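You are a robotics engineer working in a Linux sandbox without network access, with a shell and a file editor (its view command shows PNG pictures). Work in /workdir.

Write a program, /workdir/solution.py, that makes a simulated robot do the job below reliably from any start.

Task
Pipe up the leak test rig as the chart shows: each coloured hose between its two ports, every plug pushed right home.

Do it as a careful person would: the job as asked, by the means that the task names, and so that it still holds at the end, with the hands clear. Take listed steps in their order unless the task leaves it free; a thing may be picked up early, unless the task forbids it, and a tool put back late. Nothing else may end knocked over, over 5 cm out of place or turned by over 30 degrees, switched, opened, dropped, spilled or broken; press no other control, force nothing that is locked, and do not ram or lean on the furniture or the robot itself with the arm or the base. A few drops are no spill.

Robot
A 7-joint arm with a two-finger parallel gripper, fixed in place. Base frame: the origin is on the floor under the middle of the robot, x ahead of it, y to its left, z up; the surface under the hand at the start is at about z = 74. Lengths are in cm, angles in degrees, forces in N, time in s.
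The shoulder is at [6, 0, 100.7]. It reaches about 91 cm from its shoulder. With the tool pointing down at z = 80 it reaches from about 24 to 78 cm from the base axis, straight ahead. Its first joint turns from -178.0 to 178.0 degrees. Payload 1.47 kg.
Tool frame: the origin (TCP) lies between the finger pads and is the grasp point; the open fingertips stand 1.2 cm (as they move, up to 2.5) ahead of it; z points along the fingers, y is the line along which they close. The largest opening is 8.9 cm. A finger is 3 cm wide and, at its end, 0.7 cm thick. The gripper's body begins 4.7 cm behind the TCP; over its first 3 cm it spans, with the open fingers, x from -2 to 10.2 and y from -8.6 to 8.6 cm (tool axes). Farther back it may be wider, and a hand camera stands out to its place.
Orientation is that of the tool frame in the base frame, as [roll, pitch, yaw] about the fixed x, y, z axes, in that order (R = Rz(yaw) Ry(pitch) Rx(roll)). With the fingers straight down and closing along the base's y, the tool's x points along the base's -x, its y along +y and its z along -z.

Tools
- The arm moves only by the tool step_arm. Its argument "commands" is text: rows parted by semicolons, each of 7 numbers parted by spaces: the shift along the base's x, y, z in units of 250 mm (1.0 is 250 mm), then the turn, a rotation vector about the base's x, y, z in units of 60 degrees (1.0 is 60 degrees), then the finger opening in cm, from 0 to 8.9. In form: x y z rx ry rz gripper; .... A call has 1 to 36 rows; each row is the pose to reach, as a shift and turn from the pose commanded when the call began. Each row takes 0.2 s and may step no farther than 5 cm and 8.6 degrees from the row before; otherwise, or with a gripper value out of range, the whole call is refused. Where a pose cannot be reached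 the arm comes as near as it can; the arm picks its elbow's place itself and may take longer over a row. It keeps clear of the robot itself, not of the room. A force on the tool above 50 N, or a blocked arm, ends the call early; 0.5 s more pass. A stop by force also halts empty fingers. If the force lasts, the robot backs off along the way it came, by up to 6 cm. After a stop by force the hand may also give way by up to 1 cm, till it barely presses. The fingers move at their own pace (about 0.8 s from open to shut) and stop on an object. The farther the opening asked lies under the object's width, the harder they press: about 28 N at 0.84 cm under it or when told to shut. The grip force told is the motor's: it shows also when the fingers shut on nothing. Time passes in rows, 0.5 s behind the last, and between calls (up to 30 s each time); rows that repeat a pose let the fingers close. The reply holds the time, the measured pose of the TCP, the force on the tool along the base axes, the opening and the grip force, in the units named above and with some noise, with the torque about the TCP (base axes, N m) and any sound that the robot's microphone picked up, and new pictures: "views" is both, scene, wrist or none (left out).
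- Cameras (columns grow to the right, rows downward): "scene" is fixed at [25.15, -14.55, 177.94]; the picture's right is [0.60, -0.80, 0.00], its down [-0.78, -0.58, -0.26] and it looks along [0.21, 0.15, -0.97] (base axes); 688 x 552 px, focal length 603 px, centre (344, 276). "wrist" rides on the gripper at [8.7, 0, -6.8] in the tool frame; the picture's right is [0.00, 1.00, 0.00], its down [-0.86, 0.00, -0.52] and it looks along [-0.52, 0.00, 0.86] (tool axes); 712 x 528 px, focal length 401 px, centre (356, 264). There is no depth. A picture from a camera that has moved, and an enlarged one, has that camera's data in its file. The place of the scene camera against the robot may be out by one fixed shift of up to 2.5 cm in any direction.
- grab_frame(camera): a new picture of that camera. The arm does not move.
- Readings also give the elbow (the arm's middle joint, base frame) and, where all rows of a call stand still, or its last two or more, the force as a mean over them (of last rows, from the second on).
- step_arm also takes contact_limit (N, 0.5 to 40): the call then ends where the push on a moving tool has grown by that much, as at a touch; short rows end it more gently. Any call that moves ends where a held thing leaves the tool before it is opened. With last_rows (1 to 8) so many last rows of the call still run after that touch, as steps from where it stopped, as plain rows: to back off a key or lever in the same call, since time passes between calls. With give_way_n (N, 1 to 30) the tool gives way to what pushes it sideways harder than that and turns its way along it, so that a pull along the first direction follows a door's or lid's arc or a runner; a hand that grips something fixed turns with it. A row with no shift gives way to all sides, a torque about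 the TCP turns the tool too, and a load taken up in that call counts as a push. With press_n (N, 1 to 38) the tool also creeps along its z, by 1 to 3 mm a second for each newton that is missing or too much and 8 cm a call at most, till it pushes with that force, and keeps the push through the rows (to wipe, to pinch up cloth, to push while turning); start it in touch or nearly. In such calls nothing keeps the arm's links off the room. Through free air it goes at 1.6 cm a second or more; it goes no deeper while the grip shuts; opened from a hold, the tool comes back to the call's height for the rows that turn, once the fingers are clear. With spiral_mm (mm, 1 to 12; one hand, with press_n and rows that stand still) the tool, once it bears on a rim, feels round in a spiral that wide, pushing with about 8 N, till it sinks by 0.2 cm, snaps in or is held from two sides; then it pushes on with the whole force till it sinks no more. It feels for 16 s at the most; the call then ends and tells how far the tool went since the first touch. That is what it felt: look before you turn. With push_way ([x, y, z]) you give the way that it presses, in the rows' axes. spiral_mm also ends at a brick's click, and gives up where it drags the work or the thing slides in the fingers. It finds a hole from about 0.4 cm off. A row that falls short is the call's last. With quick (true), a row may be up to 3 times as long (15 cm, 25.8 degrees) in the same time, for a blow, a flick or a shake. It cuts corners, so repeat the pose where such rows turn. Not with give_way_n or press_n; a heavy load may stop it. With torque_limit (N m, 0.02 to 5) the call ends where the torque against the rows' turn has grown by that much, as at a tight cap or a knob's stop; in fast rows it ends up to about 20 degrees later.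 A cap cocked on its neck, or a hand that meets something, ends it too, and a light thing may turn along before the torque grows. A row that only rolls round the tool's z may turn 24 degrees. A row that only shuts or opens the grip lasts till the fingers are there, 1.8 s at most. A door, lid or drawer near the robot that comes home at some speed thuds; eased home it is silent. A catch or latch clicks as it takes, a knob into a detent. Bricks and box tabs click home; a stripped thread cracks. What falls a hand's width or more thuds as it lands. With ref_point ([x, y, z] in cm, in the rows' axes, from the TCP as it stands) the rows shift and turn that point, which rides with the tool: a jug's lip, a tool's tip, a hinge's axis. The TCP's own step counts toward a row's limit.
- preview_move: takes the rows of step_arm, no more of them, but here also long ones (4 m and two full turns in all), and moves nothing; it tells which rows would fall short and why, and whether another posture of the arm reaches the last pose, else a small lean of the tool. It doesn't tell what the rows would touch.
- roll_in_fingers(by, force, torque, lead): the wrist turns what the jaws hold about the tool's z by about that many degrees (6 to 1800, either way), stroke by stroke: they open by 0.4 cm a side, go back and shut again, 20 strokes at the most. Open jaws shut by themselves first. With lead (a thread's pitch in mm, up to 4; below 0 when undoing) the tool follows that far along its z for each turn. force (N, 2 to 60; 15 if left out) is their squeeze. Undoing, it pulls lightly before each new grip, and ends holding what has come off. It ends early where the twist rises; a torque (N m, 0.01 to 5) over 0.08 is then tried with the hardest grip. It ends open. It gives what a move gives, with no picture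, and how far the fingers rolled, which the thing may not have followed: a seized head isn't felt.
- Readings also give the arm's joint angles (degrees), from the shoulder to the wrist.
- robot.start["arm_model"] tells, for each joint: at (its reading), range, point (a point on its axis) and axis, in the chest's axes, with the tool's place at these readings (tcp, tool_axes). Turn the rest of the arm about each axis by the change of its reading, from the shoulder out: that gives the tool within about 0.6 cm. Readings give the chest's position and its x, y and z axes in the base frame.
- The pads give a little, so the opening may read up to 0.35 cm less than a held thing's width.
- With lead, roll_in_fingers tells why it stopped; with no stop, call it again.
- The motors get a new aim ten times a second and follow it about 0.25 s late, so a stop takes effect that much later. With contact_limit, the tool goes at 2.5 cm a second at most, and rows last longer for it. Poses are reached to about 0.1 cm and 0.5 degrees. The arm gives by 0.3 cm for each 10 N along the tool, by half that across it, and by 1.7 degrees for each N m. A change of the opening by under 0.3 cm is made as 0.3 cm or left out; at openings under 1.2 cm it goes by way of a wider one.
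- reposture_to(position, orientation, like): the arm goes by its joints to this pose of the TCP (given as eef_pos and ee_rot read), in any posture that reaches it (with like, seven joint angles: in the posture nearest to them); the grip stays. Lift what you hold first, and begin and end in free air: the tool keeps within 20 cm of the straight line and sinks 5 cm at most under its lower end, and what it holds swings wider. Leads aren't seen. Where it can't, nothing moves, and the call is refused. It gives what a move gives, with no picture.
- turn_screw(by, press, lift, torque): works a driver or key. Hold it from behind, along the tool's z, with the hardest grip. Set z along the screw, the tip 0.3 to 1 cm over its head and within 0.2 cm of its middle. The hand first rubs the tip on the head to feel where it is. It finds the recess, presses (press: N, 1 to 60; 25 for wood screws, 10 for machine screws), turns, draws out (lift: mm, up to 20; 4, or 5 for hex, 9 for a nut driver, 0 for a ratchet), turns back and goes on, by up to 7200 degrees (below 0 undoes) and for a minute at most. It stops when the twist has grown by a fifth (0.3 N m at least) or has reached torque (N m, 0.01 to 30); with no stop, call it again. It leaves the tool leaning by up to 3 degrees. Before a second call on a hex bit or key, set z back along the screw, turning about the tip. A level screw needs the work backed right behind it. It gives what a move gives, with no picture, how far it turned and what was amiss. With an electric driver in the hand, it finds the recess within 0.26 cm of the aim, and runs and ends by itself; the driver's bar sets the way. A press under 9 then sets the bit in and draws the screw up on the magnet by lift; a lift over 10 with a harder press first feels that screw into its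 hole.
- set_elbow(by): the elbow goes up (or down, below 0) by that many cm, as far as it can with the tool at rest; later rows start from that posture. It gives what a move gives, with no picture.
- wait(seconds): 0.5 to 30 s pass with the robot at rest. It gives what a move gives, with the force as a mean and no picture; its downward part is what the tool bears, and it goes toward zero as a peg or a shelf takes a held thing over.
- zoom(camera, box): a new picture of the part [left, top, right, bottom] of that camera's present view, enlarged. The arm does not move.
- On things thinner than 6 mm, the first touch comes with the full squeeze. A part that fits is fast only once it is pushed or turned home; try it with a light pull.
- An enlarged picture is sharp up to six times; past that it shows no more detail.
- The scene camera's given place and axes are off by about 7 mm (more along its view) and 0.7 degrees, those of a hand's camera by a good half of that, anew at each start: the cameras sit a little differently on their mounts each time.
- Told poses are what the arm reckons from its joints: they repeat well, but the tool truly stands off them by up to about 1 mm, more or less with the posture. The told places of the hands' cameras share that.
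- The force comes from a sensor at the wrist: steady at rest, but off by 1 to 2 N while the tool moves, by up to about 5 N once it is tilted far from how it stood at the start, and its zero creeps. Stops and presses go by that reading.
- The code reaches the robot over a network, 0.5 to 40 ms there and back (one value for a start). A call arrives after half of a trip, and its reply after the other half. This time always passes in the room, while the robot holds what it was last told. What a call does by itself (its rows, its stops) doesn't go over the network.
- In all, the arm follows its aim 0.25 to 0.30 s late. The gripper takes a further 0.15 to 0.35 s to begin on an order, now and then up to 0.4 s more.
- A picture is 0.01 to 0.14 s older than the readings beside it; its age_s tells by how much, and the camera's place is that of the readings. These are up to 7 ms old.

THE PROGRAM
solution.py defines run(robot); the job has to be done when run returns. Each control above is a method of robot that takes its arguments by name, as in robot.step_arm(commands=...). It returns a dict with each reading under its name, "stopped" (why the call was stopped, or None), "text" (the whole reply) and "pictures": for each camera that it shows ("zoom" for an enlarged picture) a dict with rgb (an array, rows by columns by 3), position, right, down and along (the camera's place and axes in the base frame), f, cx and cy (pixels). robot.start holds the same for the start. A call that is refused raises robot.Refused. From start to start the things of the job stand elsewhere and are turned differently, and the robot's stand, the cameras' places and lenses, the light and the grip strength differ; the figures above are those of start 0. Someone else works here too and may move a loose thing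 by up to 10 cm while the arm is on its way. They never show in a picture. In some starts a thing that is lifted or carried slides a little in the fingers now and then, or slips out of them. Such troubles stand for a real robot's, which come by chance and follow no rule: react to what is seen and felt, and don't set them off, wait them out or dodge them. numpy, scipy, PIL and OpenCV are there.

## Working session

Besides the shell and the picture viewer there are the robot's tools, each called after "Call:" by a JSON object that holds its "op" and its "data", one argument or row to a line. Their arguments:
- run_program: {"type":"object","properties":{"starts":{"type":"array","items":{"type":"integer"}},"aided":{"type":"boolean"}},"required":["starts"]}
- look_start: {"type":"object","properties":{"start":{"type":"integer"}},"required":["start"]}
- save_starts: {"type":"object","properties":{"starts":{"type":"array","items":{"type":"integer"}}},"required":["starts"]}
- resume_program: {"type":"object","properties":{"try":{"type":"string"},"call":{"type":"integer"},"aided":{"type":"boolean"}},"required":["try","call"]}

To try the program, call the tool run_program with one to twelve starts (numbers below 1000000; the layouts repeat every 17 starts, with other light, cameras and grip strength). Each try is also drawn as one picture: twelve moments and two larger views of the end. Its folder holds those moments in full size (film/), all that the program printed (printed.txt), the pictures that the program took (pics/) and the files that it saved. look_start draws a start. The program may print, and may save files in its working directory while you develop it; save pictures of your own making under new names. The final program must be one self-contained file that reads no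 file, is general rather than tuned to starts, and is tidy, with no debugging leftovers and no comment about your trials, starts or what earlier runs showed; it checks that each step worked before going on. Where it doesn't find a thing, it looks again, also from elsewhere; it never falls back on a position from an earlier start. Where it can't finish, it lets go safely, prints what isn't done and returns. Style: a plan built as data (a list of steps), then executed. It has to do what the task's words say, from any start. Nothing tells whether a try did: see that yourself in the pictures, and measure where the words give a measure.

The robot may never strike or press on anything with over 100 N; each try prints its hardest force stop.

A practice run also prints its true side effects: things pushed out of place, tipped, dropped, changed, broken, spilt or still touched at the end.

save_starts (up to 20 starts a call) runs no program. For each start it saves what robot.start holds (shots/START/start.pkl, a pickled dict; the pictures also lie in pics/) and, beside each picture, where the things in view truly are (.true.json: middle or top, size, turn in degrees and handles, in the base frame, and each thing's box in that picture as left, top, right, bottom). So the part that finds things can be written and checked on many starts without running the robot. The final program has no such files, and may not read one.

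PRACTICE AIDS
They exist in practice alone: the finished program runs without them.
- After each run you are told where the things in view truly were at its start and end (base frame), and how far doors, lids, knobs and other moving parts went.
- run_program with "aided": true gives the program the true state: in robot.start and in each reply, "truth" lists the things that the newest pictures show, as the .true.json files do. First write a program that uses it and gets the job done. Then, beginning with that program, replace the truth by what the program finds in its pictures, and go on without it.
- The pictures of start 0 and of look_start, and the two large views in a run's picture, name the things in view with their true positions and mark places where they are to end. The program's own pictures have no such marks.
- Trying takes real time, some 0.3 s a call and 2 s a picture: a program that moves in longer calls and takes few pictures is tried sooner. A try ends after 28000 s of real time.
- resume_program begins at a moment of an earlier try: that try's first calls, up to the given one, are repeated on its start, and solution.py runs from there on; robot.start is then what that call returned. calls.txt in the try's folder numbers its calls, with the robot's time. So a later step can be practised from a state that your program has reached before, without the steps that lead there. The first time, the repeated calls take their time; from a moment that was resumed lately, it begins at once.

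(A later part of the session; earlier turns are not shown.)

```bash
cd /workdir; cat src/b_rig.py src/d_room.py
```

```text
def brass_rings(picture):
    """Pixel centres of brass patches with a bore in the middle."""
    r, g, b = cv2.split(picture.image)
    brass = (r - b > np.clip(0.24 * r, 18, 40)) & (g - b > 0.11 * r) & (r > 0.93 * g) & (r - g < 0.4 * r)
    outlines, nesting = cv2.findContours(brass.astype(np.uint8), cv2.RETR_CCOMP, cv2.CHAIN_APPROX_NONE)
    centres = []
    for outline, (_, _, child, parent) in zip(outlines, [] if nesting is None else nesting[0]):
        area = cv2.contourArea(outline)
        if parent >= 0 or child < 0 or area < 30 or area < 0.88 * cv2.contourArea(cv2.convexHull(outline)):
            continue
        m = cv2.moments(outline)
        centre = np.array([m["m10"], m["m01"]]) / m["m00"]
        level = picture.on_level(outline[:, 0].astype(float), NOMINAL_TABLE + 4.5)
        if 1.1 < cv2.contourArea(level[:, :2].astype(np.float32)) < 3.6 and picture.shows(level, 2).all():
            centres.append(centre)
    return np.array(centres).reshape(-1, 2)


class Rig:
    """The rig's frame: origin on the table under port B, `right` the azimuth of its u axis."""

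    def __init__(self, origin, right):
        self.origin, self.right = np.array(origin, float), float(right)
        self.table = self.origin[2]
        self.axes = np.column_stack([heading(right), heading(right + 90), UP])

    def world(self, local):
        return self.origin + np.asarray(local, float) @ self.axes.T

    def local(self, world):
        return (world - self.origin) @ self.axes

    def port(self, name):
        return self.world(PORTS[name])


def match_rig(picture):
    """The rig whose port pattern best explains the brass rings in the picture, or None."""
    seen = picture.on_level(brass_rings(picture), NOMINAL_TABLE + 4.5)[:, :2] @ [1, 1j]
    model = np.array([u + 1j * v for u, v, _ in PORTS.values()])
    best, best_score = None, 0.0
    for a, b in itertools.combinations(seen, 2):
        for i, j in itertools.permutations(range(len(model)), 2):
            span = model[j] - model[i]
            if abs(span) < 8 or abs(abs(b - a) / abs(span) - 1) > 0.06:
                continue
            spin = (b - a) / span
            gaps = np.abs((a + (model - model[i]) * spin)[:, None] - seen).min(axis=1)
            hits = gaps < 0.6
            score = hits.sum() - gaps[hits].mean()
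            if hits.sum() >= 6 and hits[:5].any() and hits[5:].sum() >= 2 and score > best_score:
                origin = a - model[i] * spin
                best, best_score = Rig([origin.real, origin.imag, NOMINAL_TABLE], np.angle(spin, deg=True)), score
    return best


def calibrate(rig, pictures):
    """Fits the rig's place and the camera's mounting to the ports in several pictures."""
    model = np.array(list(PORTS.values()))
    sightings = []
    for picture in pictures:
        picture.set_mount(np.zeros(6))
        rings = brass_rings(picture)
        gaps = np.linalg.norm(picture.on_level(rings, rig.table + 4.5)[:, None, :2] - rig.world(model)[:, :2], axis=2)
        near = gaps.min(axis=1) < 2.0
        if near.sum() >= 3:
            sightings.append((picture, model[gaps.argmin(axis=1)[near]], rings[near]))
    if len(sightings) < 3:
        raise Trouble("too few ports seen")

    def misfit(x):
        trial, errors = Rig(x[6:9], x[9]), []
        for picture, ports, rings in sightings:
            picture.set_mount(x[:6])
            points = trial.world(ports)
            depth = (points - picture.position) @ picture.axes[:, 2:]
            errors.append(((picture.project(points) - rings) * depth / picture.f).ravel() / 0.06)
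        return np.concatenate(errors + [x[:3] / 0.4, x[3:6] / 0.008])

    fit = least_squares(misfit, np.r_[np.zeros(6), rig.origin, rig.right], loss="soft_l1", x_scale="jac")
    if np.median(np.abs(fit.fun)) > 2:
        raise Trouble("the ports do not fit the rig's pattern")
    for picture in pictures:
        picture.set_mount(fit.x[:6])
    return Rig(fit.x[6:9], fit.x[9]), fit.x[:6]


# The rig's parts (u from, u to, v from, v to, top), the red button among them.
RIG_BLOCKS = np.array([
    (-18.5, 18.5, -15.5, 4.5, 0.5), (-12.4, 12.4, -2.8, 4.0, 4.7), (-16.8, -13.0, -10.6, -3.6, 4.3),
    (-16.7, -13.3, -7.1, -3.7, 6.2), (-10.3, -0.3, -11.3, -8.3, 4.3), (-0.3, 8.5, -10.8, -8.8, 3.8),
    (8.5, 17.0, -11.7, -7.8, 4.3)])
ARCHES = (-22.0, 22.0, -15.0, 5.0, 21.0)
TABLE_FRONT = -31.3
PEDESTAL_RADIUS = 22.0

# Balls (x, y, z, radius) that cover the hand and the wrist.
HAND = np.array([(x * sx, y * sy, z, r) for x, y, z, r in [
    (0.8, 3.2, -2.5, 1.0), (0.5, 5.3, -4.8, 1.2), (0.5, 5.3, -7.0, 1.2), (1.3, 3.8, -5.5, 1.1), (1.3, 0, -5.5, 1.1),
    (1.9, 3.4, -10.0, 1.3), (2.3, 2.3, -14.5, 1.5)] for sx in (-1, 1) for sy in (-1, 1)]
    + [(-4.9, y, z, 0.6) for y in (-1.2, 1.2) for z in (-8.5, -11.3)]
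    + [(9.3, 0, -8.0, 2.0), (6.0, 0, -9.5, 1.5), (0, 0, -17.6, 4.3), (0, 0, -21.0, 5.0), (0, 0, -25.5, 6.5)])
PAD_CORNER, PAD_ROUNDING = np.array([1.2, 0.0, 2.1]), 0.35
STEM_SHIFT, NECK_SHIFT = 2.9, -1.6


def finger_balls(opening):
    return np.array([(x * sx, (opening / 2 + r) * sy, z, r) for x, z, r in [
        (PAD_CORNER[0], PAD_CORNER[2], PAD_ROUNDING), (1.1, 1.4, 0.42), (1.0, 0.6, 0.55), (1.0, -1.0, 0.6)]
        for sx in (-1, 0, 1) for sy in (-1, 1)])


class Room:
    """What the hand must keep clear of: table, rig, the chart behind it and the plugs already in."""

    def __init__(self, rig):
        self.rig = rig
        self.filled = set()

    def gaps(self, points, arches=False, chart=True):
        u, v, w = np.moveaxis(self.rig.local(points), -1, 0)
        posts = [(a - 0.75, a + 0.75, b - 0.75, b + 0.75, c + 3.5) for a, b, c in map(PORTS.get, self.filled)]
        blocks = np.array([*RIG_BLOCKS, *posts, *([ARCHES] if arches and posts else [])]).T
        out = np.array([np.maximum(blocks[0] - u[..., None], u[..., None] - blocks[1]),
                        np.maximum(blocks[2] - v[..., None], v[..., None] - blocks[3]), w[..., None] - blocks[4]])
        to_blocks = np.linalg.norm(np.maximum(out, 0), axis=0) + np.minimum(out.max(axis=0), 0)
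        to_chart = np.max([np.abs(u) - 36, (3.5 + 0.42 * w - v) * 0.92, w - 27.5], axis=0)
        to_table = np.maximum(w, np.minimum(TABLE_FRONT - v, np.linalg.norm(points[..., :2], axis=-1) - PEDESTAL_RADIUS))
        return np.min([to_table, to_blocks.min(axis=-1), to_chart if chart else to_table], axis=0)

    def clearance(self, p, R, balls=HAND, arches=False):
        return (self.gaps(p + balls[:, :3] @ R.T, arches) - balls[:, 3]).min()

    def is_free(self, p, R, margin=2.0):
        return self.clearance(p, R, np.vstack([HAND, finger_balls(4.0)]), arches=True) > margin

    def may_hold_plug(self, points):
        """Whether a loose plug could be at these points."""
        local = self.rig.local(points)
        u, v, w = np.moveaxis(local, -1, 0)
        possible = (np.abs(u) < 62) & (-40 < v) & (v < 18) & ((self.gaps(points, chart=False) > 0.2) | (v < TABLE_FRONT))
        for port in self.filled:
            possible &= np.linalg.norm((local - PORTS[port] - 1.5 * UP) * [1, 1, 0.5], axis=-1) > 1.3
        return possible

    def is_amid_rig(self, point, margin=0.0):
        """Whether this point is over the rig, behind its front ports."""
        u, v, _ = self.rig.local(point)
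        return abs(u) < 18 + margin and v > -10 - margin

    def is_at_plug(self, point):
        return any(np.linalg.norm(point - self.rig.port(port) - FACE * UP) < 2 for port in self.filled)

    def crowding(self, port, turn):
        """How near the camera of a hand that leans this way at `port` comes to the hoses that are in."""
        tracks = [np.linspace(PORTS[ports[0]], PORTS[ports[-1]], 9)[:, :2] for ports in
                  ([name for name in pair if name in self.filled] for _, *pair in CHART) if ports]
        stalk = PORTS[port][:2] + np.outer((3, 5.5, 8, 10.5, 13), heading(turn)[:2])
        gaps = cKDTree(np.vstack(tracks + [(99, 99)])).query(stalk)[0]
        return np.maximum(1 - gaps / 4, 0).sum()

    def floor_under(self, point, reach=1.0):
        """The height of the highest surface at or beside this point."""
        u, v, _ = self.rig.local(point)
        tops = [top for u0, u1, v0, v1, top in RIG_BLOCKS if u0 - reach < u < u1 + reach and v0 - reach < v < v1 + reach]
        return self.rig.table + max(tops, default=0.0)


class Grasp:
    """A hold on a plug with the fingers at `angle` to its axis, rolled about it and turned off it by `skew`."""

    def __init__(self, plug, angle, roll=0, skew=0, opening=3.0, shift=0.0):
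        self.plug, self.angle, self.roll, self.skew, self.opening, self.shift = plug, angle, roll, skew, opening, shift
        level = np.cross(plug.axis, UP)
        top = unit(np.cross(level, plug.axis)) if np.linalg.norm(level) > 0.02 else heading(0)
        self.top = top = top * np.cos(np.radians(roll)) + np.cross(plug.axis, top) * np.sin(np.radians(roll))
        axis = plug.axis * np.cos(np.radians(skew)) + np.cross(top, plug.axis) * np.sin(np.radians(skew))
        sine, cosine = np.sin(np.radians(angle)), np.cos(np.radians(angle))
        x, y, z = axis * sine + top * cosine, np.cross(axis, top), axis * cosine - top * sine
        self.R = np.column_stack([x, y, z])
        if angle < 50:
            along, corner = FACE - 0.65 - 2 * PAD_CORNER[0] * sine, PAD_CORNER * [-1, 1, 1]
        else:
            along, corner = -0.3, PAD_CORNER * [0, 1, 1] + [0, 0, PAD_CORNER[0] * abs(cosine) / sine]
        self.p = plug.at(-0.8) + (along + shift + 0.8) * axis - 0.25 * top - self.R @ corner
        self.way = unit(0.5 * top + UP - (UP @ y) * y)

    def renewed(self, plug):
        """The same hold, from the same side, on the plug as it is seen now."""
        top = Grasp(plug, self.angle).top
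        roll = np.degrees(np.arctan2(self.top @ np.cross(plug.axis, top), self.top @ top))
        return Grasp(plug, self.angle, roll, self.skew, self.opening, self.shift)

    def swept(self):
        """Points beside the plug that the fingers pass as they shut."""
        sides = np.linspace(min(1.1, self.opening / 2), self.opening / 2 + 0.8, 5)
        along, across = np.meshgrid(np.linspace(-1.2, 1.2, 7) + self.shift, np.r_[sides, -sides])
        return self.plug.at(-0.8) + np.outer(along, np.cross(self.top, self.R[:, 1])) + np.outer(across, self.R[:, 1])

    def overlap(self, others):
        """How deep the fingers would run into these plugs."""
        balls = finger_balls(self.opening)
        centres = self.p + balls[:, :3] @ self.R.T + np.array([0, 0.8, 2])[:, None, None] * self.way
        depths = [0.0]
        for other in others:
            along = np.clip((centres - other.middle) @ other.axis, SHOULDER + 0.3, FACE - 0.3)
            depths.append((BODY_RADIUS + 0.15 + balls[:, 3] - np.linalg.norm(centres - other.at(along[..., None]), axis=-1)).max())
        return max(depths)

    def brushing(self, hose):
        """How much the hand would push the plug's own hose aside on its way in."""
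        balls = np.vstack([HAND, [(0, y, z, 1.2) for y in (-2, 2) for z in (-1, 1)]])
        centres = self.p + balls[:, :3] @ self.R.T + np.array([0, 2.5, 6, 10])[:, None, None] * self.way
        bend = np.clip(0.4 + balls[:, 3] - hose.query(centres, distance_upper_bound=7)[0], 0, 2)
        nearness = np.exp(-np.linalg.norm(centres - self.plug.middle, axis=-1) / 14)
        return np.log1p((bend * nearness).sum(axis=1).max())

    def is_clear(self, room, dig=0.15, margin=0.6):
        return all(room.clearance(self.p + d * self.way, self.R) > margin
                   and room.clearance(self.p + d * self.way, self.R, finger_balls(self.opening)) > -dig for d in (0, 2, 6))

    def is_in_reach(self, kin):
        q = kin.posture(self.p, self.R)
        return q is not None and abs(q[6]) < 170 and kin.posture(self.p + 10 * self.way, self.R) is not None


def clutter(grasp, pictures):
    """How much of the fingers' way is taken by hoses and other plugs."""
    points = grasp.swept()
    seen = [sample(p.hoses(), p.project(points)) for p in pictures if p.shows(points).all()]
    return float(np.min(seen, axis=0).mean()) if seen else 0.0


def raised_hose(plug, pictures, room):
    """Points where both pictures show this plug's hose off the ground, as a search tree."""
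    steps = np.arange(-20, 20, 0.7)
    grid = np.stack(np.meshgrid(steps, steps, np.arange(1.6, 24, 0.7)), axis=-1).reshape(-1, 3)
    grid += plug.at(-6) * [1, 1, 0] + room.rig.table * UP
    for picture in pictures:
        scale = picture.f / np.linalg.norm(plug.middle - picture.position)
        grid = grid[sample(picture.strands(plug.colour, scale), picture.project(grid)) > 0.5]
    grid = grid[np.linalg.norm(grid - plug.middle, axis=1) > 3.2]
    return cKDTree(np.vstack([grid[room.gaps(grid, chart=False) > 1.0], [plug.middle - 99 * UP]]))


def best_grasp(plugs, others, pictures, room, kin, angles, avoid):
    """The least awkward grasp that is clear and within reach, or None; `plugs` gives each plug's handicap."""
    options, shallow = [], angles[0] < 50
    bites = [(3.0, 0.0), (2.3, 0.0)] + ([] if shallow else [(3.0, 1.0), (2.3, 1.0), (1.6, STEM_SHIFT)])
    for plug, handicap in plugs.items():
        steep, hose = abs(plug.axis[2]), raised_hose(plug, pictures, room)
        near = [other for other in others if 0.5 < np.linalg.norm(other.middle - plug.middle) < 9]
        rolls = range(-180, 180, 15) if steep > 0.6 else (0, -10, 10, -20, 20, -32, 32, -45, 45)
        for roll, skew, (opening, shift) in itertools.product(rolls, (0, -6, 6, -12, 12) if shallow else (0, -12, 12, -22, 22), bites):
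            if abs(skew) > 12 and opening < 3:
                continue
            base = (12 * clutter(Grasp(plug, angles[0], roll, skew, opening, shift), pictures) + (skew / (6 if shallow else 13)) ** 2
                    + abs(roll) / 30 * (1 - steep) + (3.0 - opening) + shift + 4 * (1 - plug.score) + handicap)
            for rank, angle in enumerate((90,) if shift == STEM_SHIFT else angles):
                grasp = Grasp(plug, angle, roll, skew, opening, shift)
                overlap = grasp.overlap(near)
                if overlap > (0.35 if shallow else 1.05):
                    continue
                grasp.cost = base + 0.6 * rank + 14 * overlap + 3 * grasp.brushing(hose)
                grasp.cost += sum(3.0 for old in avoid if np.linalg.norm(old.p - grasp.p) < 2 and turn_between(old.R, grasp.R) < 20)
                options.append(grasp)
    options.sort(key=lambda g: g.cost)
    for dig in (0.15,) if shallow else (0.15, 0.6):
        for grasp in itertools.islice((g for g in options if g.is_clear(room, dig)), 150):
            if grasp.is_in_reach(kin):
                return grasp
    return None


def handedness(plug, plugs):
    """Of a hose that lies as a U: 1 if this plug has the other on its right, -1 if on its left, else 0."""
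    sides = [np.cross(plug.axis + other.axis, UP) @ (other.middle - plug.middle)
             for other in plugs if other is not plug and plug.axis @ other.axis > -0.5]
    return int(np.sign(sum(sides)))


def cover(pictures, upper, lower, points):
    """The area, in square cm, over which one hose is seen to lie across another; `points` are 0.2 cm apart."""
    area = 0.0
    for picture in pictures if len(points) else ():
        scale = picture.f / (picture.position[2] - points[0, 2])
        above, below = (picture.strands(colour, scale) * picture.share(colour) for colour in (upper, lower))
        spots = points[sample(above, picture.project(points)) > 0.5]
        bridged = np.zeros(len(spots), bool)
        for turn, gap in itertools.product(range(0, 180, 12), (0.7, 1.2)):
            line = spots[:, None] + np.outer((-gap - 0.8, -gap - 0.4, -gap, gap, gap + 0.4, gap + 0.8), heading(turn))
            bridged |= (sample(below, picture.project(line)) > 0.4).all(axis=1)
        area += 0.04 * bridged.sum()
    return area


def working_order(pictures, plugs, rig):
    """The chart's rows in an order that takes upper hoses first and leaves one side of each back port free."""
    u, v = (grid.ravel() for grid in np.meshgrid(np.arange(-56, 50, 0.2), np.arange(-32, 4, 0.2)))
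    points = rig.world(np.column_stack([u, v, np.full(len(u), 0.8)])[(np.abs(u) > 13) | (v < -12)])
    near = [cKDTree([p.at(-7) for p in plugs[colour]] + [999 * UP]).query(points)[0] < 13 for colour in COLOURS]
    areas = np.array([[cover(pictures, a, b, points[near[i] & near[j]]) if i != j else 0.0
                       for j, b in enumerate(COLOURS)] for i, a in enumerate(COLOURS)])
    lies_over = ramp(areas - areas.T, 0.15, 0.5)
    orders = [order for order in itertools.permutations(range(len(CHART)))
              if all(np.ptp(order[:k + 1]) == k for k in range(len(order)))]
    best = min(orders, key=lambda order: sum(lies_over[j, i] + 0.06 * (i > j) for i, j in itertools.combinations(order, 2)))
    return [CHART[i] for i in best]
```

```bash
cd /workdir; sed -n 1,330p src/e_job.py
```

```text
STEEP_ANGLES, SHALLOW_ANGLES = (75, 90, 60, 105, 120), (30, 36, 42)
HOIST = 41.0
MISSES = 3
GRIP = np.array([-0.9, 0.0, 1.8])
LEANS = (0, -20, -40, -60, 20, -80)
# Where to dab for a bore, as places along a sunflower spiral.
DABS = (0, 1, 2, 3, 0, 4, 5, 6, 7, 8, 9, *np.arange(0.5, 6), *range(10, 26))
# How far a plug stands above its seat when it rests on the port's catch.
CATCH = 0.55
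SEARCH_SPOTS = [(0, -20), (-30, -16), (28, -16), (-10, -5), (10, -5), (-44, -12), (42, -10), (-28, 4), (28, 4), (0, 8)]


class Job:
    def __init__(self, robot):
        self.arm = Arm(robot)
        self.kin = self.arm.kin
        self.rig = self.room = None
        self.held, self.width, self.weight = None, 0.0, np.zeros(3)
        self.failed = []
        self.hints = {colour: [] for colour in COLOURS}
        self.misses, self.landings = Counter(), Counter()
        self.senses = dict.fromkeys(COLOURS, 1)
        self.proud = {}
        self.order = None
        self.inspected = False

    # Getting about

    def travel(self, p, R):
        """With an empty hand to a pose in free air, over the top where the direct way is not clear."""
        start, goal = self.arm.q, self.kin.posture(p, R, self.arm.q)
        if goal is None:
            raise Trouble("out of reach")
        balls = np.vstack([HAND, finger_balls(self.arm.jaws)])

        def clearance(q):
            return self.room.clearance(*self.kin.forward(q)[:2], balls, arches=True)

        def least_clearance(route):
            return min(clearance(a + t * (b - a)) for a, b in zip([start] + route, route) for t in np.linspace(0, 1, 14))

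        lift = np.eye(7)[1]
        routes = ([[goal]] + [[(start + goal) / 2 - k * lift, goal] for k in (12, 25)]
                  + [[start - k * lift, goal - k * lift, goal] for k in (15, 30, 45)])
        enough = min(2.5, clearance(start) - 0.3, clearance(goal) - 0.3)
        route = next((r for r in routes if least_clearance(r) > enough), None) or max(routes, key=least_clearance)
        for q in route[:-1]:
            self.arm.swing(q)
        self.arm.swing(goal, (p, R))
        if np.linalg.norm(self.arm.p - p) > 1.0:
            raise Trouble("the arm was stopped on its way")

    def is_usable(self, pose):
        p, R = pose
        beside_column = p[2] < self.rig.table + 20 and np.linalg.norm(p[:2]) < 38
        return not beside_column and self.room.is_free(p, R) and self.kin.posture(p, R) is not None

    def view_from(self, pose):
        try:
            self.travel(*pose)
        except Trouble:
            return None
        return self.arm.picture()

    def look(self, target, side, tilt, distance):
        """A picture of `target` from about this side and tilt, or None."""
        for turn, more, farther in sorted(itertools.product((0, -25, 25), (0, 12, 24), (0, 7)), key=lambda o: np.abs(o).sum()):
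            pose = viewpoint(target, side + turn, tilt + more, distance + farther)
            picture = self.is_usable(pose) and self.view_from(pose)
            if picture:
                return picture
        return None

    def look_twice(self, target, axis, shift, aslant):
        """Two pictures of `target` from places set across `axis`; `shift` picks other places."""
        bearing, present = azimuth(target - self.kin.shoulder), azimuth(self.arm.R[:, 1]) + 90
        options = [(1.5 * abs(heading(bearing + turn) @ axis) + abs(wrap(present - bearing) - turn) / 150
                    + rank + (distance - 28) / 8, bearing + turn, tilts, distance)
                   for rank, tilts in enumerate([(-8, 66)] * aslant + [(10, 52), (33, 70)])
                   for turn in range(-120, 121, 30) for distance in (28, 36, 44)]
        usable = ([viewpoint(target, side, tilt, distance) for tilt in tilts] for _, side, tilts, distance in sorted(options))
        usable = list(itertools.islice((poses for poses in usable if all(map(self.is_usable, poses))), shift + 3))
        for poses in (usable[shift:] + usable[:shift])[:3]:
            pictures = [self.view_from(pose) for pose in sorted(poses, key=lambda pose: turn_between(self.arm.R, pose[1]))]
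            if all(pictures):
                return pictures
        return []

    # Finding things

    def find_rig(self):
        rig = match_rig(Picture(self.arm.robot.start["pictures"]["wrist"]))
        for tilt, bearing in itertools.product((46, 15), (30, 0, 60, -30, 90, -60)):
            if rig is None:
                pose = viewpoint(self.kin.shoulder * [1, 1, 0] + 58 * heading(bearing) + NOMINAL_TABLE * UP, bearing, tilt, 50)
                q = self.kin.posture(*pose)
                if q is not None:
                    self.arm.swing(q, pose)
                    rig = match_rig(self.arm.picture())
        if rig is None:
            raise Trouble("the rig was not found")
        self.rig, self.room = rig, Room(rig)

    def survey(self):
        """Measures the rig and the camera, and notes where the hoses lie."""
        self.find_rig()
        back = self.rig.right + 90
        views = [((-4, -5, 4.5), 80, 0, 30), ((-5, -6, 4.5), 60, 55, 25), ((0, -5, 4.5), 0, 55, 32),
                 ((5, -6, 4.5), -60, 55, 25), ((4, -5, 4.5), -80, 0, 30)]
        pictures = [self.look(self.rig.world(spot), back + side, tilt, distance) for spot, side, tilt, distance in views]
        self.rig, self.arm.mount = calibrate(self.rig, [p for p in pictures if p])
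        self.room = Room(self.rig)
        pictures = [self.look(self.rig.world((u, -13, 0)), back + side, 45, 42) for u, side in ((28, -25), (-32, 25))]
        pictures = [p for p in pictures if p]
        self.hints = {colour: [plug for p in pictures for plug in find_plugs([p], colour, self.room)] for colour in COLOURS}
        self.order = working_order(pictures, self.hints, self.rig)

    def locate(self, colour, anchor, shift):
        """The loose plugs of a hose, and the pictures that show them."""
        hints = sorted(self.hints[colour], key=lambda p: -p.score)
        queue = [(np.mean([q.middle for q in hints if np.linalg.norm(q.middle - p.middle) < 10], axis=0), p.axis) for p in hints[:1]]
        spots = SEARCH_SPOTS if anchor is None else [(PORTS[anchor][0] + u, -16) for u in (10, -8)]
        spots = [self.rig.world((u, v, 1)) for u, v in spots]
        spots.sort(key=lambda spot: np.linalg.norm(spot - hints[0].middle) if hints else 0)
        queue += [(spot, np.zeros(3)) for spot in spots]
        followed = []
        for number in range(len(SEARCH_SPOTS) + 5):
            if not queue:
                break
            target, axis = queue.pop(0)
            pictures = self.look_twice(target, axis, shift + number // 2 % 2, anchor is not None)
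            plugs = find_plugs(pictures, colour, self.room) if pictures else []
            if anchor is not None:
                plugs = [p for p in plugs if np.linalg.norm(p.middle - self.rig.port(anchor)) < HOSE_LENGTH]
            if plugs and plugs[0].score > 0.72:
                self.hints[colour] = plugs
                return plugs, pictures
            for lead in plugs + [plug for p in pictures for plug in find_plugs([p], colour, self.room)]:
                if len(followed) < 4 and all(np.linalg.norm(lead.middle - other) > 5 for other in followed):
                    followed.append(lead.middle)
                    queue.insert(0, (lead.middle, lead.axis))
                    break
        raise Trouble(f"no loose {colour} plug was found")

    # Holding a plug

    def hover(self, grasp, height):
        """Brings the open fingers to just above a grasp, coming down from at least `height`."""
        spot = grasp.p + 6 * grasp.way
        above = [p for p in spot + np.outer((4, 8, 12, 16), grasp.way) if self.kin.posture(p, grasp.R) is not None]
        if not above:
            raise Trouble("out of reach")
        free = [p for p in above if self.room.is_free(p, grasp.R, 1.0) and p[2] > self.rig.table + height]
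        self.travel(free[0] if free else above[-1], grasp.R)
        self.arm.set_jaws(grasp.opening)
        self.arm.move((spot, grasp.R), settle=1)

    def shut_on(self, plug):
        arm, flat = self.arm, np.array([1.0, 0.0, 1.0])
        self.held = Plug(plug.colour, (plug.middle - arm.p) @ arm.R * flat, plug.axis @ arm.R * flat)
        arm.set_jaws(0.0)
        self.width = arm.opening

    def grip(self, grasp):
        arm = self.arm
        arm.move((grasp.p + 2.0 * grasp.way, grasp.R))
        arm.move((grasp.p, grasp.R), step=0.5, settle=1, contact_limit=6)
        if np.linalg.norm(arm.p - grasp.p) > (0.5 if grasp.angle < 50 else 0.75):
            raise Trouble("something is under the fingers")
        self.shut_on(grasp.plug)
        if not (1.3 < self.width < 1.75 if grasp.angle < 50 else self.width > 0.3):
            raise Trouble("the fingers did not shut on the plug alone")

    def pick(self, grasp, pictures):
        """Takes a loose plug, with two more looks on the way down, as the hand may nudge its hose."""
        self.hover(grasp, 19 if grasp.plug.middle[2] > self.rig.table + 1.3 else 9)
        near = self.arm.picture()
        plug = follow_plug(fit_plug(grasp.plug, pictures + [near], np.array([1, 1, 1, 2, 2, 2.0]), (0.4, 0.25)), near)
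        if plug.score < 0.6 or not grasp.renewed(plug).is_clear(self.room, 0.8, 0.15):
            raise Trouble("the plug is no longer where it was seen")
        aim = grasp.renewed(plug)
        self.arm.move((aim.p + 2.4 * aim.way, aim.R), settle=1)
        nearer = follow_plug(plug, self.arm.picture())
        if nearer.score > 0.7 and np.linalg.norm(nearer.at(PINCH) - plug.at(PINCH)) > 0.25:
            aim = grasp.renewed(nearer)
        self.grip(aim)
        self.hints[plug.colour] = [other for other in self.hints[plug.colour] if other is not grasp.plug]
        sag = Rotation.from_euler("y", 2, degrees=True)
        self.held = Plug(plug.colour, self.held.middle - 0.1 * np.cross([0, 1, 0], self.held.axis), sag.apply(self.held.axis))
        self.arm.move((self.arm.p + 8 * grasp.way, self.arm.R), step=2.5)
        self.check_hold()

    def unplug(self, colour, port, lean):
        """Draws a plug out of its port."""
        arm = self.arm
        plug = Plug(colour, self.rig.port(port) + (FACE + self.proud.get(port, 0.0)) * UP, -UP, 1.0)
        grasp = Grasp(plug, SHALLOW_ANGLES[0], -self.rig.right - lean)
        self.hover(grasp, 19)
        self.grip(grasp)
        self.room.filled.remove(port)
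        self.proud.pop(port, None)
        arm.move((arm.p + 3 * UP, arm.R), step=0.4)
        arm.heard = ""
        self.check_hold()

    def holds(self):
        return self.arm.jaws == 0 and self.arm.opening > max(0.2, min(self.width, 1.5) - 0.3)

    def check_hold(self):
        if not self.holds():
            plug = self.held_plug()
            self.hints[plug.colour] = [Plug(plug.colour, plug.middle * [1, 1, 0] + (self.rig.table + 1) * UP, plug.axis, 1.0)]
            raise Trouble("the plug slipped out")

    def held_angle(self):
        return np.degrees(np.arctan2(self.held.axis[0], self.held.axis[2]))

    def measure_hold(self):
        """Updates how the plug sits between the fingers."""
        seen = fit_held(self.arm.close_up([206, 200, 506, 500]), self.held, self.arm.p, self.arm.R)
        if seen.score > 2.8:
            self.held = seen

    def level_pose(self, middle, side):
        """The tool pose that holds the plug level at `middle`, its tip towards `side`."""
        R = hand_frame(side, 90 - self.held_angle())
        return middle - R @ self.held.middle, R

    def upright_pose(self, tip, side):
        """The tool pose that holds the plug's tip down at `tip`, the hand leaning towards `side`."""
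        R = hand_frame(side, -self.held_angle())
        R = Rotation.from_rotvec(np.cross(R @ self.held.axis, -UP)).as_matrix() @ R
        return tip - R @ self.held.at(TIP), R

    def reachable(self, p, R):
        """This pose, drawn in towards the robot's comfortable range and turned as far as needed."""
        for turn, share in itertools.product((0, -20, 20, -45, 45), np.linspace(0, 1, 11)):
            turned = Rotation.from_euler("z", turn, degrees=True).as_matrix() @ R
            wrist = self.kin.wrist(p, turned) * [1, 1, 0]
            nearer = p + share * (40 * unit(wrist) - wrist)
            q = self.kin.posture(nearer, turned)
            if q is not None and q[3] > (45 if p[2] > self.rig.table + 24 else 0):
                return nearer, turned
        raise Trouble("out of reach")

    def carry(self, *poses, **pace):
        self.arm.glide(GRIP, *[self.reachable(*pose) for pose in poses], **pace)
        self.check_hold()
        if self.arm.reading["stopped"]:
            raise Trouble("the hand was stopped while carrying")

    def held_plug(self):
        return Plug(self.held.colour, self.arm.p + self.arm.R @ self.held.middle, self.arm.R @ self.held.axis, 1.0)

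    def lay_by(self, plug, anchor):
        """The handiest clear place where the plug would lie fit for a shallow grasp."""
        rig = self.rig
        u, v, _ = rig.local(plug.middle)
        others = np.array([rig.local(p.at(s))[:2] for colour, seen in self.hints.items()
                           for p in seen for s in (0, -1 if colour == plug.colour else -5)] + [(99, 99)])

        def effort(option):
            a, b, turn = option
            crowding = np.maximum(6 - np.linalg.norm(others - (a, b), axis=1), 0).sum()
            winding = abs(wrap(azimuth(rig.world((a, b, 0)) - self.kin.shoulder) - rig.right - turn) - self.arm.q[6])
            if anchor is None:
                return np.hypot(a - u, b - v) + 0.15 * winding + 3 * crowding
            outward = np.subtract((a, b), PORTS[anchor][:2])
            return (0.2 * np.hypot(a - u, b - v) + 0.05 * winding + 3 * crowding
                    + 0.7 * abs(np.linalg.norm(outward) - 17) + 0.3 * abs(wrap(turn - azimuth(outward))))

        for a, b, turn in sorted(itertools.product(range(-42, 43, 3), (-14, -17, -20, -23), range(-180, 180, 15)), key=effort):
            place = Plug(plug.colour, rig.world((a, b, BODY_RADIUS)), heading(rig.right + turn), 1.0)
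            grasps = [Grasp(place, angle, 0, skew) for angle, skew in ((30, 0), (36, -15), (36, 15))]
            if (self.room.floor_under(place.middle, 3.0) == rig.table and all(g.is_clear(self.room) for g in grasps)
                    and all(g.is_in_reach(self.kin) for g in grasps)
                    and self.kin.posture(*self.level_pose(place.middle, rig.right + turn)) is not None):
                return place
        raise Trouble("there is no place to lay the plug")

    def put_down(self, anchor):
        """Draws the held plug to a place where it can be taken with a shallow grasp, and leaves it there."""
        arm, plug = self.arm, self.held_plug()
        place = self.lay_by(plug, anchor)
        side, before = azimuth(place.axis), place.at(-4)
        height = 3.5 + max(self.room.floor_under(plug.middle + t * (before - plug.middle), 4.0) for t in np.linspace(0, 1, 9))
        rise = max(height - plug.middle[2], 0.0) * UP
        self.carry((arm.p + rise, arm.R), self.level_pose(before * [1, 1, 0] + height * UP, side),
                   self.level_pose(place.middle + 0.9 * UP, side), step=2.5)
        arm.move((arm.p - 0.8 * UP, arm.R), step=0.4, contact_limit=4)
        self.hints[plug.colour] = [place]
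        self.let_go(UP)

    def let_go(self, way):
        arm = self.arm
        arm.set_jaws(2.8)
        self.held = None
        clear = arm.p + 5 * way
        height = max(self.rig.table + (25 if self.room.gaps(clear, arches=True) < 6 and self.room.filled else 14) - clear[2], 5)
        if not arm.move((arm.p + 2.5 * way, arm.R), step=0.5, contact_limit=15):
            arm.set_jaws(1.9)
        arm.move((clear, arm.R), self.reachable(clear + height * UP, arm.R), step=3.0)
        arm.set_jaws(8.9)

    def choose_grasp(self, plugs, pictures, port, anchor):
        """A shallow grasp, fit for plugging in, or where that is too awkward a steep one to move the plug with."""
        colour = plugs[0].colour
        others = plugs + [p for c in COLOURS if c != colour and self.hints[c] for p in find_plugs(pictures, c, self.room)]
        handicaps = {p: 0.0 if anchor else min(min(self.leans(port, 38, self.sense_of(p, plugs)).values()), 9.0) for p in plugs}
        shallow = best_grasp(handicaps, others, pictures, self.room, self.kin, SHALLOW_ANGLES, self.failed)
        detour = 8.0 if anchor else 4.5
        if shallow is not None and shallow.cost < detour + min(handicaps.values()):
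            return shallow
        steep = best_grasp(handicaps, others, pictures, self.room, self.kin, STEEP_ANGLES, self.failed)
        if steep is None or anchor and self.room.is_amid_rig(steep.plug.middle):
            return shallow
        return steep if shallow is None or steep.cost + detour < shallow.cost else shallow

    def sense_of(self, plug, plugs):
        return handedness(plug, plugs) or self.senses[plug.colour]

    def fetch(self, colour, port, anchor):
        """Ends with a loose plug of this hose held in a shallow grasp."""
        misses = self.misses[colour]
        self.misses[colour] += 1
        for _ in range(3):
            plugs, pictures = self.locate(colour, anchor, misses % 3)
            grasp = self.choose_grasp(plugs, pictures, port, anchor)
```

```bash
cd /workdir; sed -n 330,612p src/e_job.py
```

```text
            grasp = self.choose_grasp(plugs, pictures, port, anchor)
            if grasp is None:
                self.misses[colour] += MISSES - 1
                raise Trouble("the plug cannot be reached")
            self.senses[colour] = self.sense_of(grasp.plug, plugs)
            self.failed.append(grasp)
            self.pick(grasp, pictures)
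            self.failed.pop()
            if grasp.angle in SHALLOW_ANGLES:
                self.misses[colour] = 0
                return
            self.put_down(anchor)
        self.misses[colour] += MISSES - 1
        raise Trouble("the plug does not lie fit for a grasp")

    # Plugging in

    def facing(self):
        """The side of the hand's camera in the rig's frame, counted the way round that the wrist can turn."""
        bearing = wrap(azimuth(self.arm.p - self.kin.shoulder) - self.rig.right)
        rough = bearing - self.arm.q[6]
        return rough + wrap(azimuth(self.arm.R[:, 1]) + 90 - self.rig.right - rough)

    def leans(self, port, angle, *senses):
        """How awkward it is for the hand to lean each way at this port: to the right for sense 1, to the left for -1."""
        plug = Plug("", self.rig.port(port) + FACE * UP, -UP)
        costs = {}
        for sense, lean in itertools.product(senses, LEANS):
            turn = lean if sense > 0 else 180 - lean
            grasp = Grasp(plug, angle, -self.rig.right - turn)
            q = self.kin.posture(grasp.p, grasp.R)
            squeeze = max(0, 1.5 - self.room.clearance(grasp.p, grasp.R))
            costs[turn] = (abs(lean + 5) / 40 + 3 * squeeze + 1.5 * self.room.crowding(port, turn)
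                           + 99 * (q is None or abs(q[6]) > 165))
        return costs

    def lean_for(self, port, angle, *senses):
        costs, facing = self.leans(port, angle, *senses), self.facing()
        return min(costs, key=lambda turn: costs[turn] + abs(turn - facing) / 400)

    def take_back(self, colour, anchor, port):
        """Unplugs a hose whose free end cannot be had; returns the lean that turns it to a better lie at `port`."""
        free_end = self.rig.local(self.hints[colour][0].middle) - PORTS[anchor] if self.hints[colour] else heading(-90)
        turn = wrap(-90 - azimuth(free_end))
        if abs(turn) < 70:
            turn = (90, 180)[self.landings[colour] % 2]
        taking, setting = (self.leans(name, SHALLOW_ANGLES[0], 1, -1) for name in (anchor, port))
        before, after = min(itertools.product(taking, setting),
                            key=lambda pair: taking[pair[0]] + setting[pair[1]] + abs(wrap(pair[1] - pair[0] - turn)) / 20)
        self.misses[colour] = 0
        self.unplug(colour, anchor, before)
        return after

    def lay_free_end(self, colour, port, lean):
        """Lifts a whole hose and lowers it, level as it lay, so that it bends towards the front of the table."""
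        arm, rig, sense = self.arm, self.rig, np.sign(90 - lean)
        a, b, _ = rig.local(arm.p)
        u, side = PORTS[port][0], rig.right + 90 - 90 * sense
        self.landings[colour] += 1
        first = (a, b, HOIST) if self.room.is_amid_rig(arm.p, 4.0) else (a, b + 2, 30)
        aloft, down = [(0.9 * a, -20, HOIST), (u + 6 * sense, -19, 38)], [(u + 6 * sense, -19, 26), (u + 4 * sense, -16, 9)]
        self.carry((rig.world(first), arm.R), *[self.level_pose(rig.world(spot), side) for spot in aloft], ease=5)
        self.hints[colour] = [Plug(colour, rig.world((u, -20, 1)), heading(rig.right - 90), 1.0)]
        self.carry(*[self.level_pose(rig.world(spot), side) for spot in down], step=2.5)

    def bring(self, port, anchor, lean):
        """Carries the held plug to just above its port, round the hose's other end so as not to wind it."""
        rig, facing, (u, v, w) = self.rig, self.facing(), PORTS[port]
        path = [((u + heading(lean)[0], v - 3, w + 7), lean)]
        if anchor is not None:
            a, b, _ = PORTS[anchor]
            begin, end = (90 + wrap(azimuth(np.subtract(spot, PORTS[anchor])) - 90) for spot in (rig.local(self.arm.p), PORTS[port]))
            end = end if v > b else begin + wrap(end - begin)
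            self.carry((rig.world((a + 4 * heading(begin)[0], min(b, v) - 6, 21)), self.arm.R))
            shares = np.linspace(0, 1, 2 + int(max(abs(lean - facing), abs(end - begin)) / 60))[1:]
            path = [((a, b, 20) + 6 * heading(begin + t * (end - begin)), facing + t * (lean - facing)) for t in shares]
            path += [((u, v, 17) + 2 * heading(lean), lean)]
        path += [((u, v, w + 4), lean)]
        self.carry(*[self.upright_pose(rig.world(spot), rig.right + turn) for spot, turn in path], step=2.5)

    def press(self, force, aim=None, R=None):
        """One short step towards pushing down with `force`; sideways the grip gives way, or else follows `aim`."""
        arm, pinch = self.arm, self.held.at(PINCH)
        push, here = arm.force - self.weight, arm.p + arm.R @ pinch
        down = np.clip(0.05 * (force - push[2]), -0.6, 0.4 if push[2] > 3 else 0.3)
        sideways = 0.045 * push if aim is None else 0.03 * push + 0.8 * (aim - here)
        shift = np.r_[np.clip(sideways[:2], -0.3, 0.3), -down]
        if push[2] > 3:
            shift -= 0.25 * down * unit(arm.p * [1, 1, 0])
        spin = np.zeros(3) if R is None else Rotation.from_matrix(R @ arm.R.T).as_rotvec(degrees=True)
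        R = Rotation.from_rotvec(spin * 5 / max(np.linalg.norm(spin), 5), degrees=True).as_matrix() @ arm.R
        arm.send([(here + shift - R @ pinch, R)])
        if arm.reading["stopped"] and not self.has_snapped():
            raise Trouble("the hand was stopped at the port")
        return (arm.force - self.weight)[2]

    def unload(self):
        for _ in range(5):
            if (self.arm.force - self.weight)[2] > 4:
                self.press(-3.0)

    def has_snapped(self):
        return "snap" in self.arm.heard

    def sunk(self, mouth):
        """How far the held plug's tip is reckoned to be below a port's mouth."""
        return (mouth - self.held_plug().at(TIP))[2]

    def enter(self, mouth, side):
        """Feels for the bore with the plug's stem, dab by dab; returns the depth at which it first bore there."""
        arm, start, R, rims = self.arm, self.arm.p, self.arm.R, []
        for place in DABS:
            spot, rim = start + 0.135 * np.sqrt(place) * heading(side + 42.5 + 137.5 * place), min(rims, default=-0.12)
            if rims:
                self.unload()
                arm.move((np.r_[arm.p[:2], start[2] + 0.5], R))
                arm.move((spot + 0.2 * UP, R), (spot - (rim + 0.25) * UP, R))
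            for _ in range(8):
                if self.press(10.0) > 4.5 or self.sunk(mouth) > 1.3:
                    break
            touch = self.sunk(mouth)
            if rim + 0.17 < touch < 1.3:
                for _ in range(3):
                    self.press(18.0)
                if self.sunk(mouth) > min(touch + 0.2, rim + 0.45 if rims else 0.75):
                    return touch
            if self.has_snapped():
                return touch
            rims.append(min(touch, 0.3))
        raise Trouble("the plug does not find the bore")

    def rocking(self, mouth, side, slant, count):
        """Places for the pinch, with tool axes, that rock the plug about its stem in a widening spiral round `slant`."""
        pivot, level = mouth - 0.5 * UP, self.arm.R
        stalk = (self.held_plug().at(PINCH) - pivot) * [1, 1, 0] + 2.9 * UP
        for radius in 1.5 * np.sqrt(np.r_[0, 0, 0, 0:count]):
            angle = 2.3 * radius - 3.5
            tilt = radius * (1.15 * np.cos(angle) * heading(side - 90) - 0.85 * np.sin(angle) * heading(side))
            turn = Rotation.from_rotvec(slant + tilt, degrees=True).as_matrix()
            yield pivot + turn @ stalk, turn @ level

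    def work_in(self, mouth, side, touch):
        """Rocks the stem down the bore till the plug would stand by itself."""
        offset = (self.held_plug().at(PINCH) - mouth) * [1, 1, 0]
        slant = np.degrees(np.cross(offset, UP) / 10 / max(np.linalg.norm(offset), 0.5))
        for number, (aim, R) in enumerate(self.rocking(mouth, side, slant, 30)):
            if self.has_snapped() or number > 3 and self.sunk(mouth) > min(touch + 0.38, 0.95):
                return
            self.press(20.0 if number < 4 else 16.0, aim, R)
        raise Trouble("the plug jams in the bore")

    def seat(self, mouth, side):
        """Takes the standing plug by its neck and pushes on its shoulder till it has snapped in and is right home."""
        arm = self.arm
        self.unload()
        lift = 0.0 if self.has_snapped() else CATCH
        plug = Plug(self.held.colour, np.r_[self.held_plug().at(PINCH)[:2], mouth[2] + FACE + lift], -UP)
        grasp = Grasp(plug, SHALLOW_ANGLES[0], -side, shift=NECK_SHIFT)
        arm.set_jaws(2.1)
        arm.move((grasp.p, grasp.R), step=0.7, settle=1)
        self.shut_on(plug)
        if self.width < 0.5 and not self.has_snapped():
            raise Trouble("the plug fell out of the bore")
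        for number, (aim, R) in enumerate(self.rocking(mouth, side, np.zeros(3), 18)):
            snapped = self.has_snapped()
            if self.press(min(22 + number, 32), aim, R) > 15 and snapped or self.sunk(mouth) > 2.4:
                break
        if not self.has_snapped():
            raise Trouble("the plug did not snap in")

    def push_home(self, port, side):
        arm, mouth = self.arm, self.rig.port(port)
        self.measure_hold()
        arm.move(self.upright_pose(mouth + 0.4 * UP - 0.1 * heading(side), side), step=1.2, settle=2)
        self.weight = np.array(arm.reading.get("mean force", arm.force), float)
        arm.heard = arm.heard.replace("snap", "")
        try:
            self.work_in(mouth, side, self.enter(mouth, side))
            self.seat(mouth, side)
        finally:
            self.unload()
        self.room.filled.add(port)
        self.let_go(unit(heading(side) + 0.8 * UP))

    # The steps of the plan

    def connect(self, colour, port, other):
        """Puts a plug of this hose into `port`; a free end that cannot be had is first laid out anew."""
        anchor = other if other in self.room.filled else None
        self.inspected = False
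        try:
            if port in self.proud:
                lean = self.lean_for(port, SHALLOW_ANGLES[0], 1, -1)
                self.unplug(colour, port, lean)
            elif anchor is not None and self.misses[colour] >= MISSES:
                port, taken, anchor = min(port, anchor, key=lambda name: PORTS[name][1]), anchor, None
                lean = self.take_back(colour, taken, port)
            else:
                self.fetch(colour, port, anchor)
                lean = self.lean_for(port, self.held_angle(), *((1, -1) if anchor else (self.senses[colour],)))
            if anchor is None:
                self.lay_free_end(colour, port, lean)
            self.bring(port, anchor, lean)
            self.push_home(port, self.rig.right + lean)
            if anchor is not None:
                self.hints[colour] = []
        except Trouble:
            self.recover(anchor)
            raise
        finally:
            if "pop" in self.arm.heard:
                self.check_ports()

    def recover(self, anchor):
        """Empties the hand after a setback."""
        try:
            if self.held is not None and self.holds() and not self.room.is_at_plug(self.held_plug().middle):
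                self.arm.move((self.arm.p + 6 * UP, self.arm.R), step=1.5)
                self.put_down(anchor)
        finally:
            if self.arm.jaws < 8:
                self.let_go(UP)

    def check_ports(self):
        """Looks whether the plugs that were put in are still there, and right home."""
        popped, self.arm.heard = "pop" in self.arm.heard, ""
        views = [((7, -5, 6), -35, -20, 34), ((0, -5, 6), 90, 62, 30), ((-7, -5, 6), 215, -20, 34)]
        pictures = [self.look(self.rig.world(spot), self.rig.right + side, tilt, distance) for spot, side, tilt, distance in views]
        for colour, *ports in CHART:
            for port in self.room.filled.intersection(ports):
                lift = standing_lift([p for p in pictures if p], colour, self.rig.port(port))
                if lift is None and popped:
                    self.room.filled.remove(port)
                elif popped and lift > 0.45:
                    self.proud[port] = lift

    def inspect(self):
        self.check_ports()
        self.inspected = True

    def stand_clear(self):
        if self.rig is not None:
            self.travel(*self.reachable(self.rig.world((0, -18, 36)), hand_frame(self.rig.right + 90)))

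    def is_done(self, name, *arguments):
        if name == "connect":
            return arguments[1] in self.room.filled and arguments[1] not in self.proud
        return self.order is not None if name == "survey" else self.inspected


TRIES, TIME_LIMIT = 16, 4000.0


def make_plan(order):
    """Each hose goes first to its front port and then to its back port."""
    return ([("connect", colour, *ports) for colour, front, back in order for ports in ((front, back), (back, front))]
            + [("inspect",)])


def execute(job, plan):
    """Takes the first step of the plan that is not done, again and again; returns the steps left undone."""
    tries = Counter()
    while job.arm.reading["clock"] < TIME_LIMIT:
        step = next((s for s in plan if tries[s] < TRIES and not job.is_done(*s)), None)
        if step is None:
            break
        tries[step] += 1
        try:
            getattr(job, step[0])(*step[1:])
        except Trouble as trouble:
            print(f"{' '.join(step[:3])}: {trouble}")
    return [step for step in plan if not job.is_done(*step)]


def run(robot):
    job = Job(robot)
    left = execute(job, [("survey",)])
    left = left + make_plan(CHART) if left else execute(job, make_plan(job.order))
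    try:
        job.stand_clear()
    except Trouble as trouble:
        print(f"stand clear: {trouble}")
    print("Not done: " + "; ".join(" ".join(step[:3]) for step in left) if left else "All five hoses are piped up.")
```

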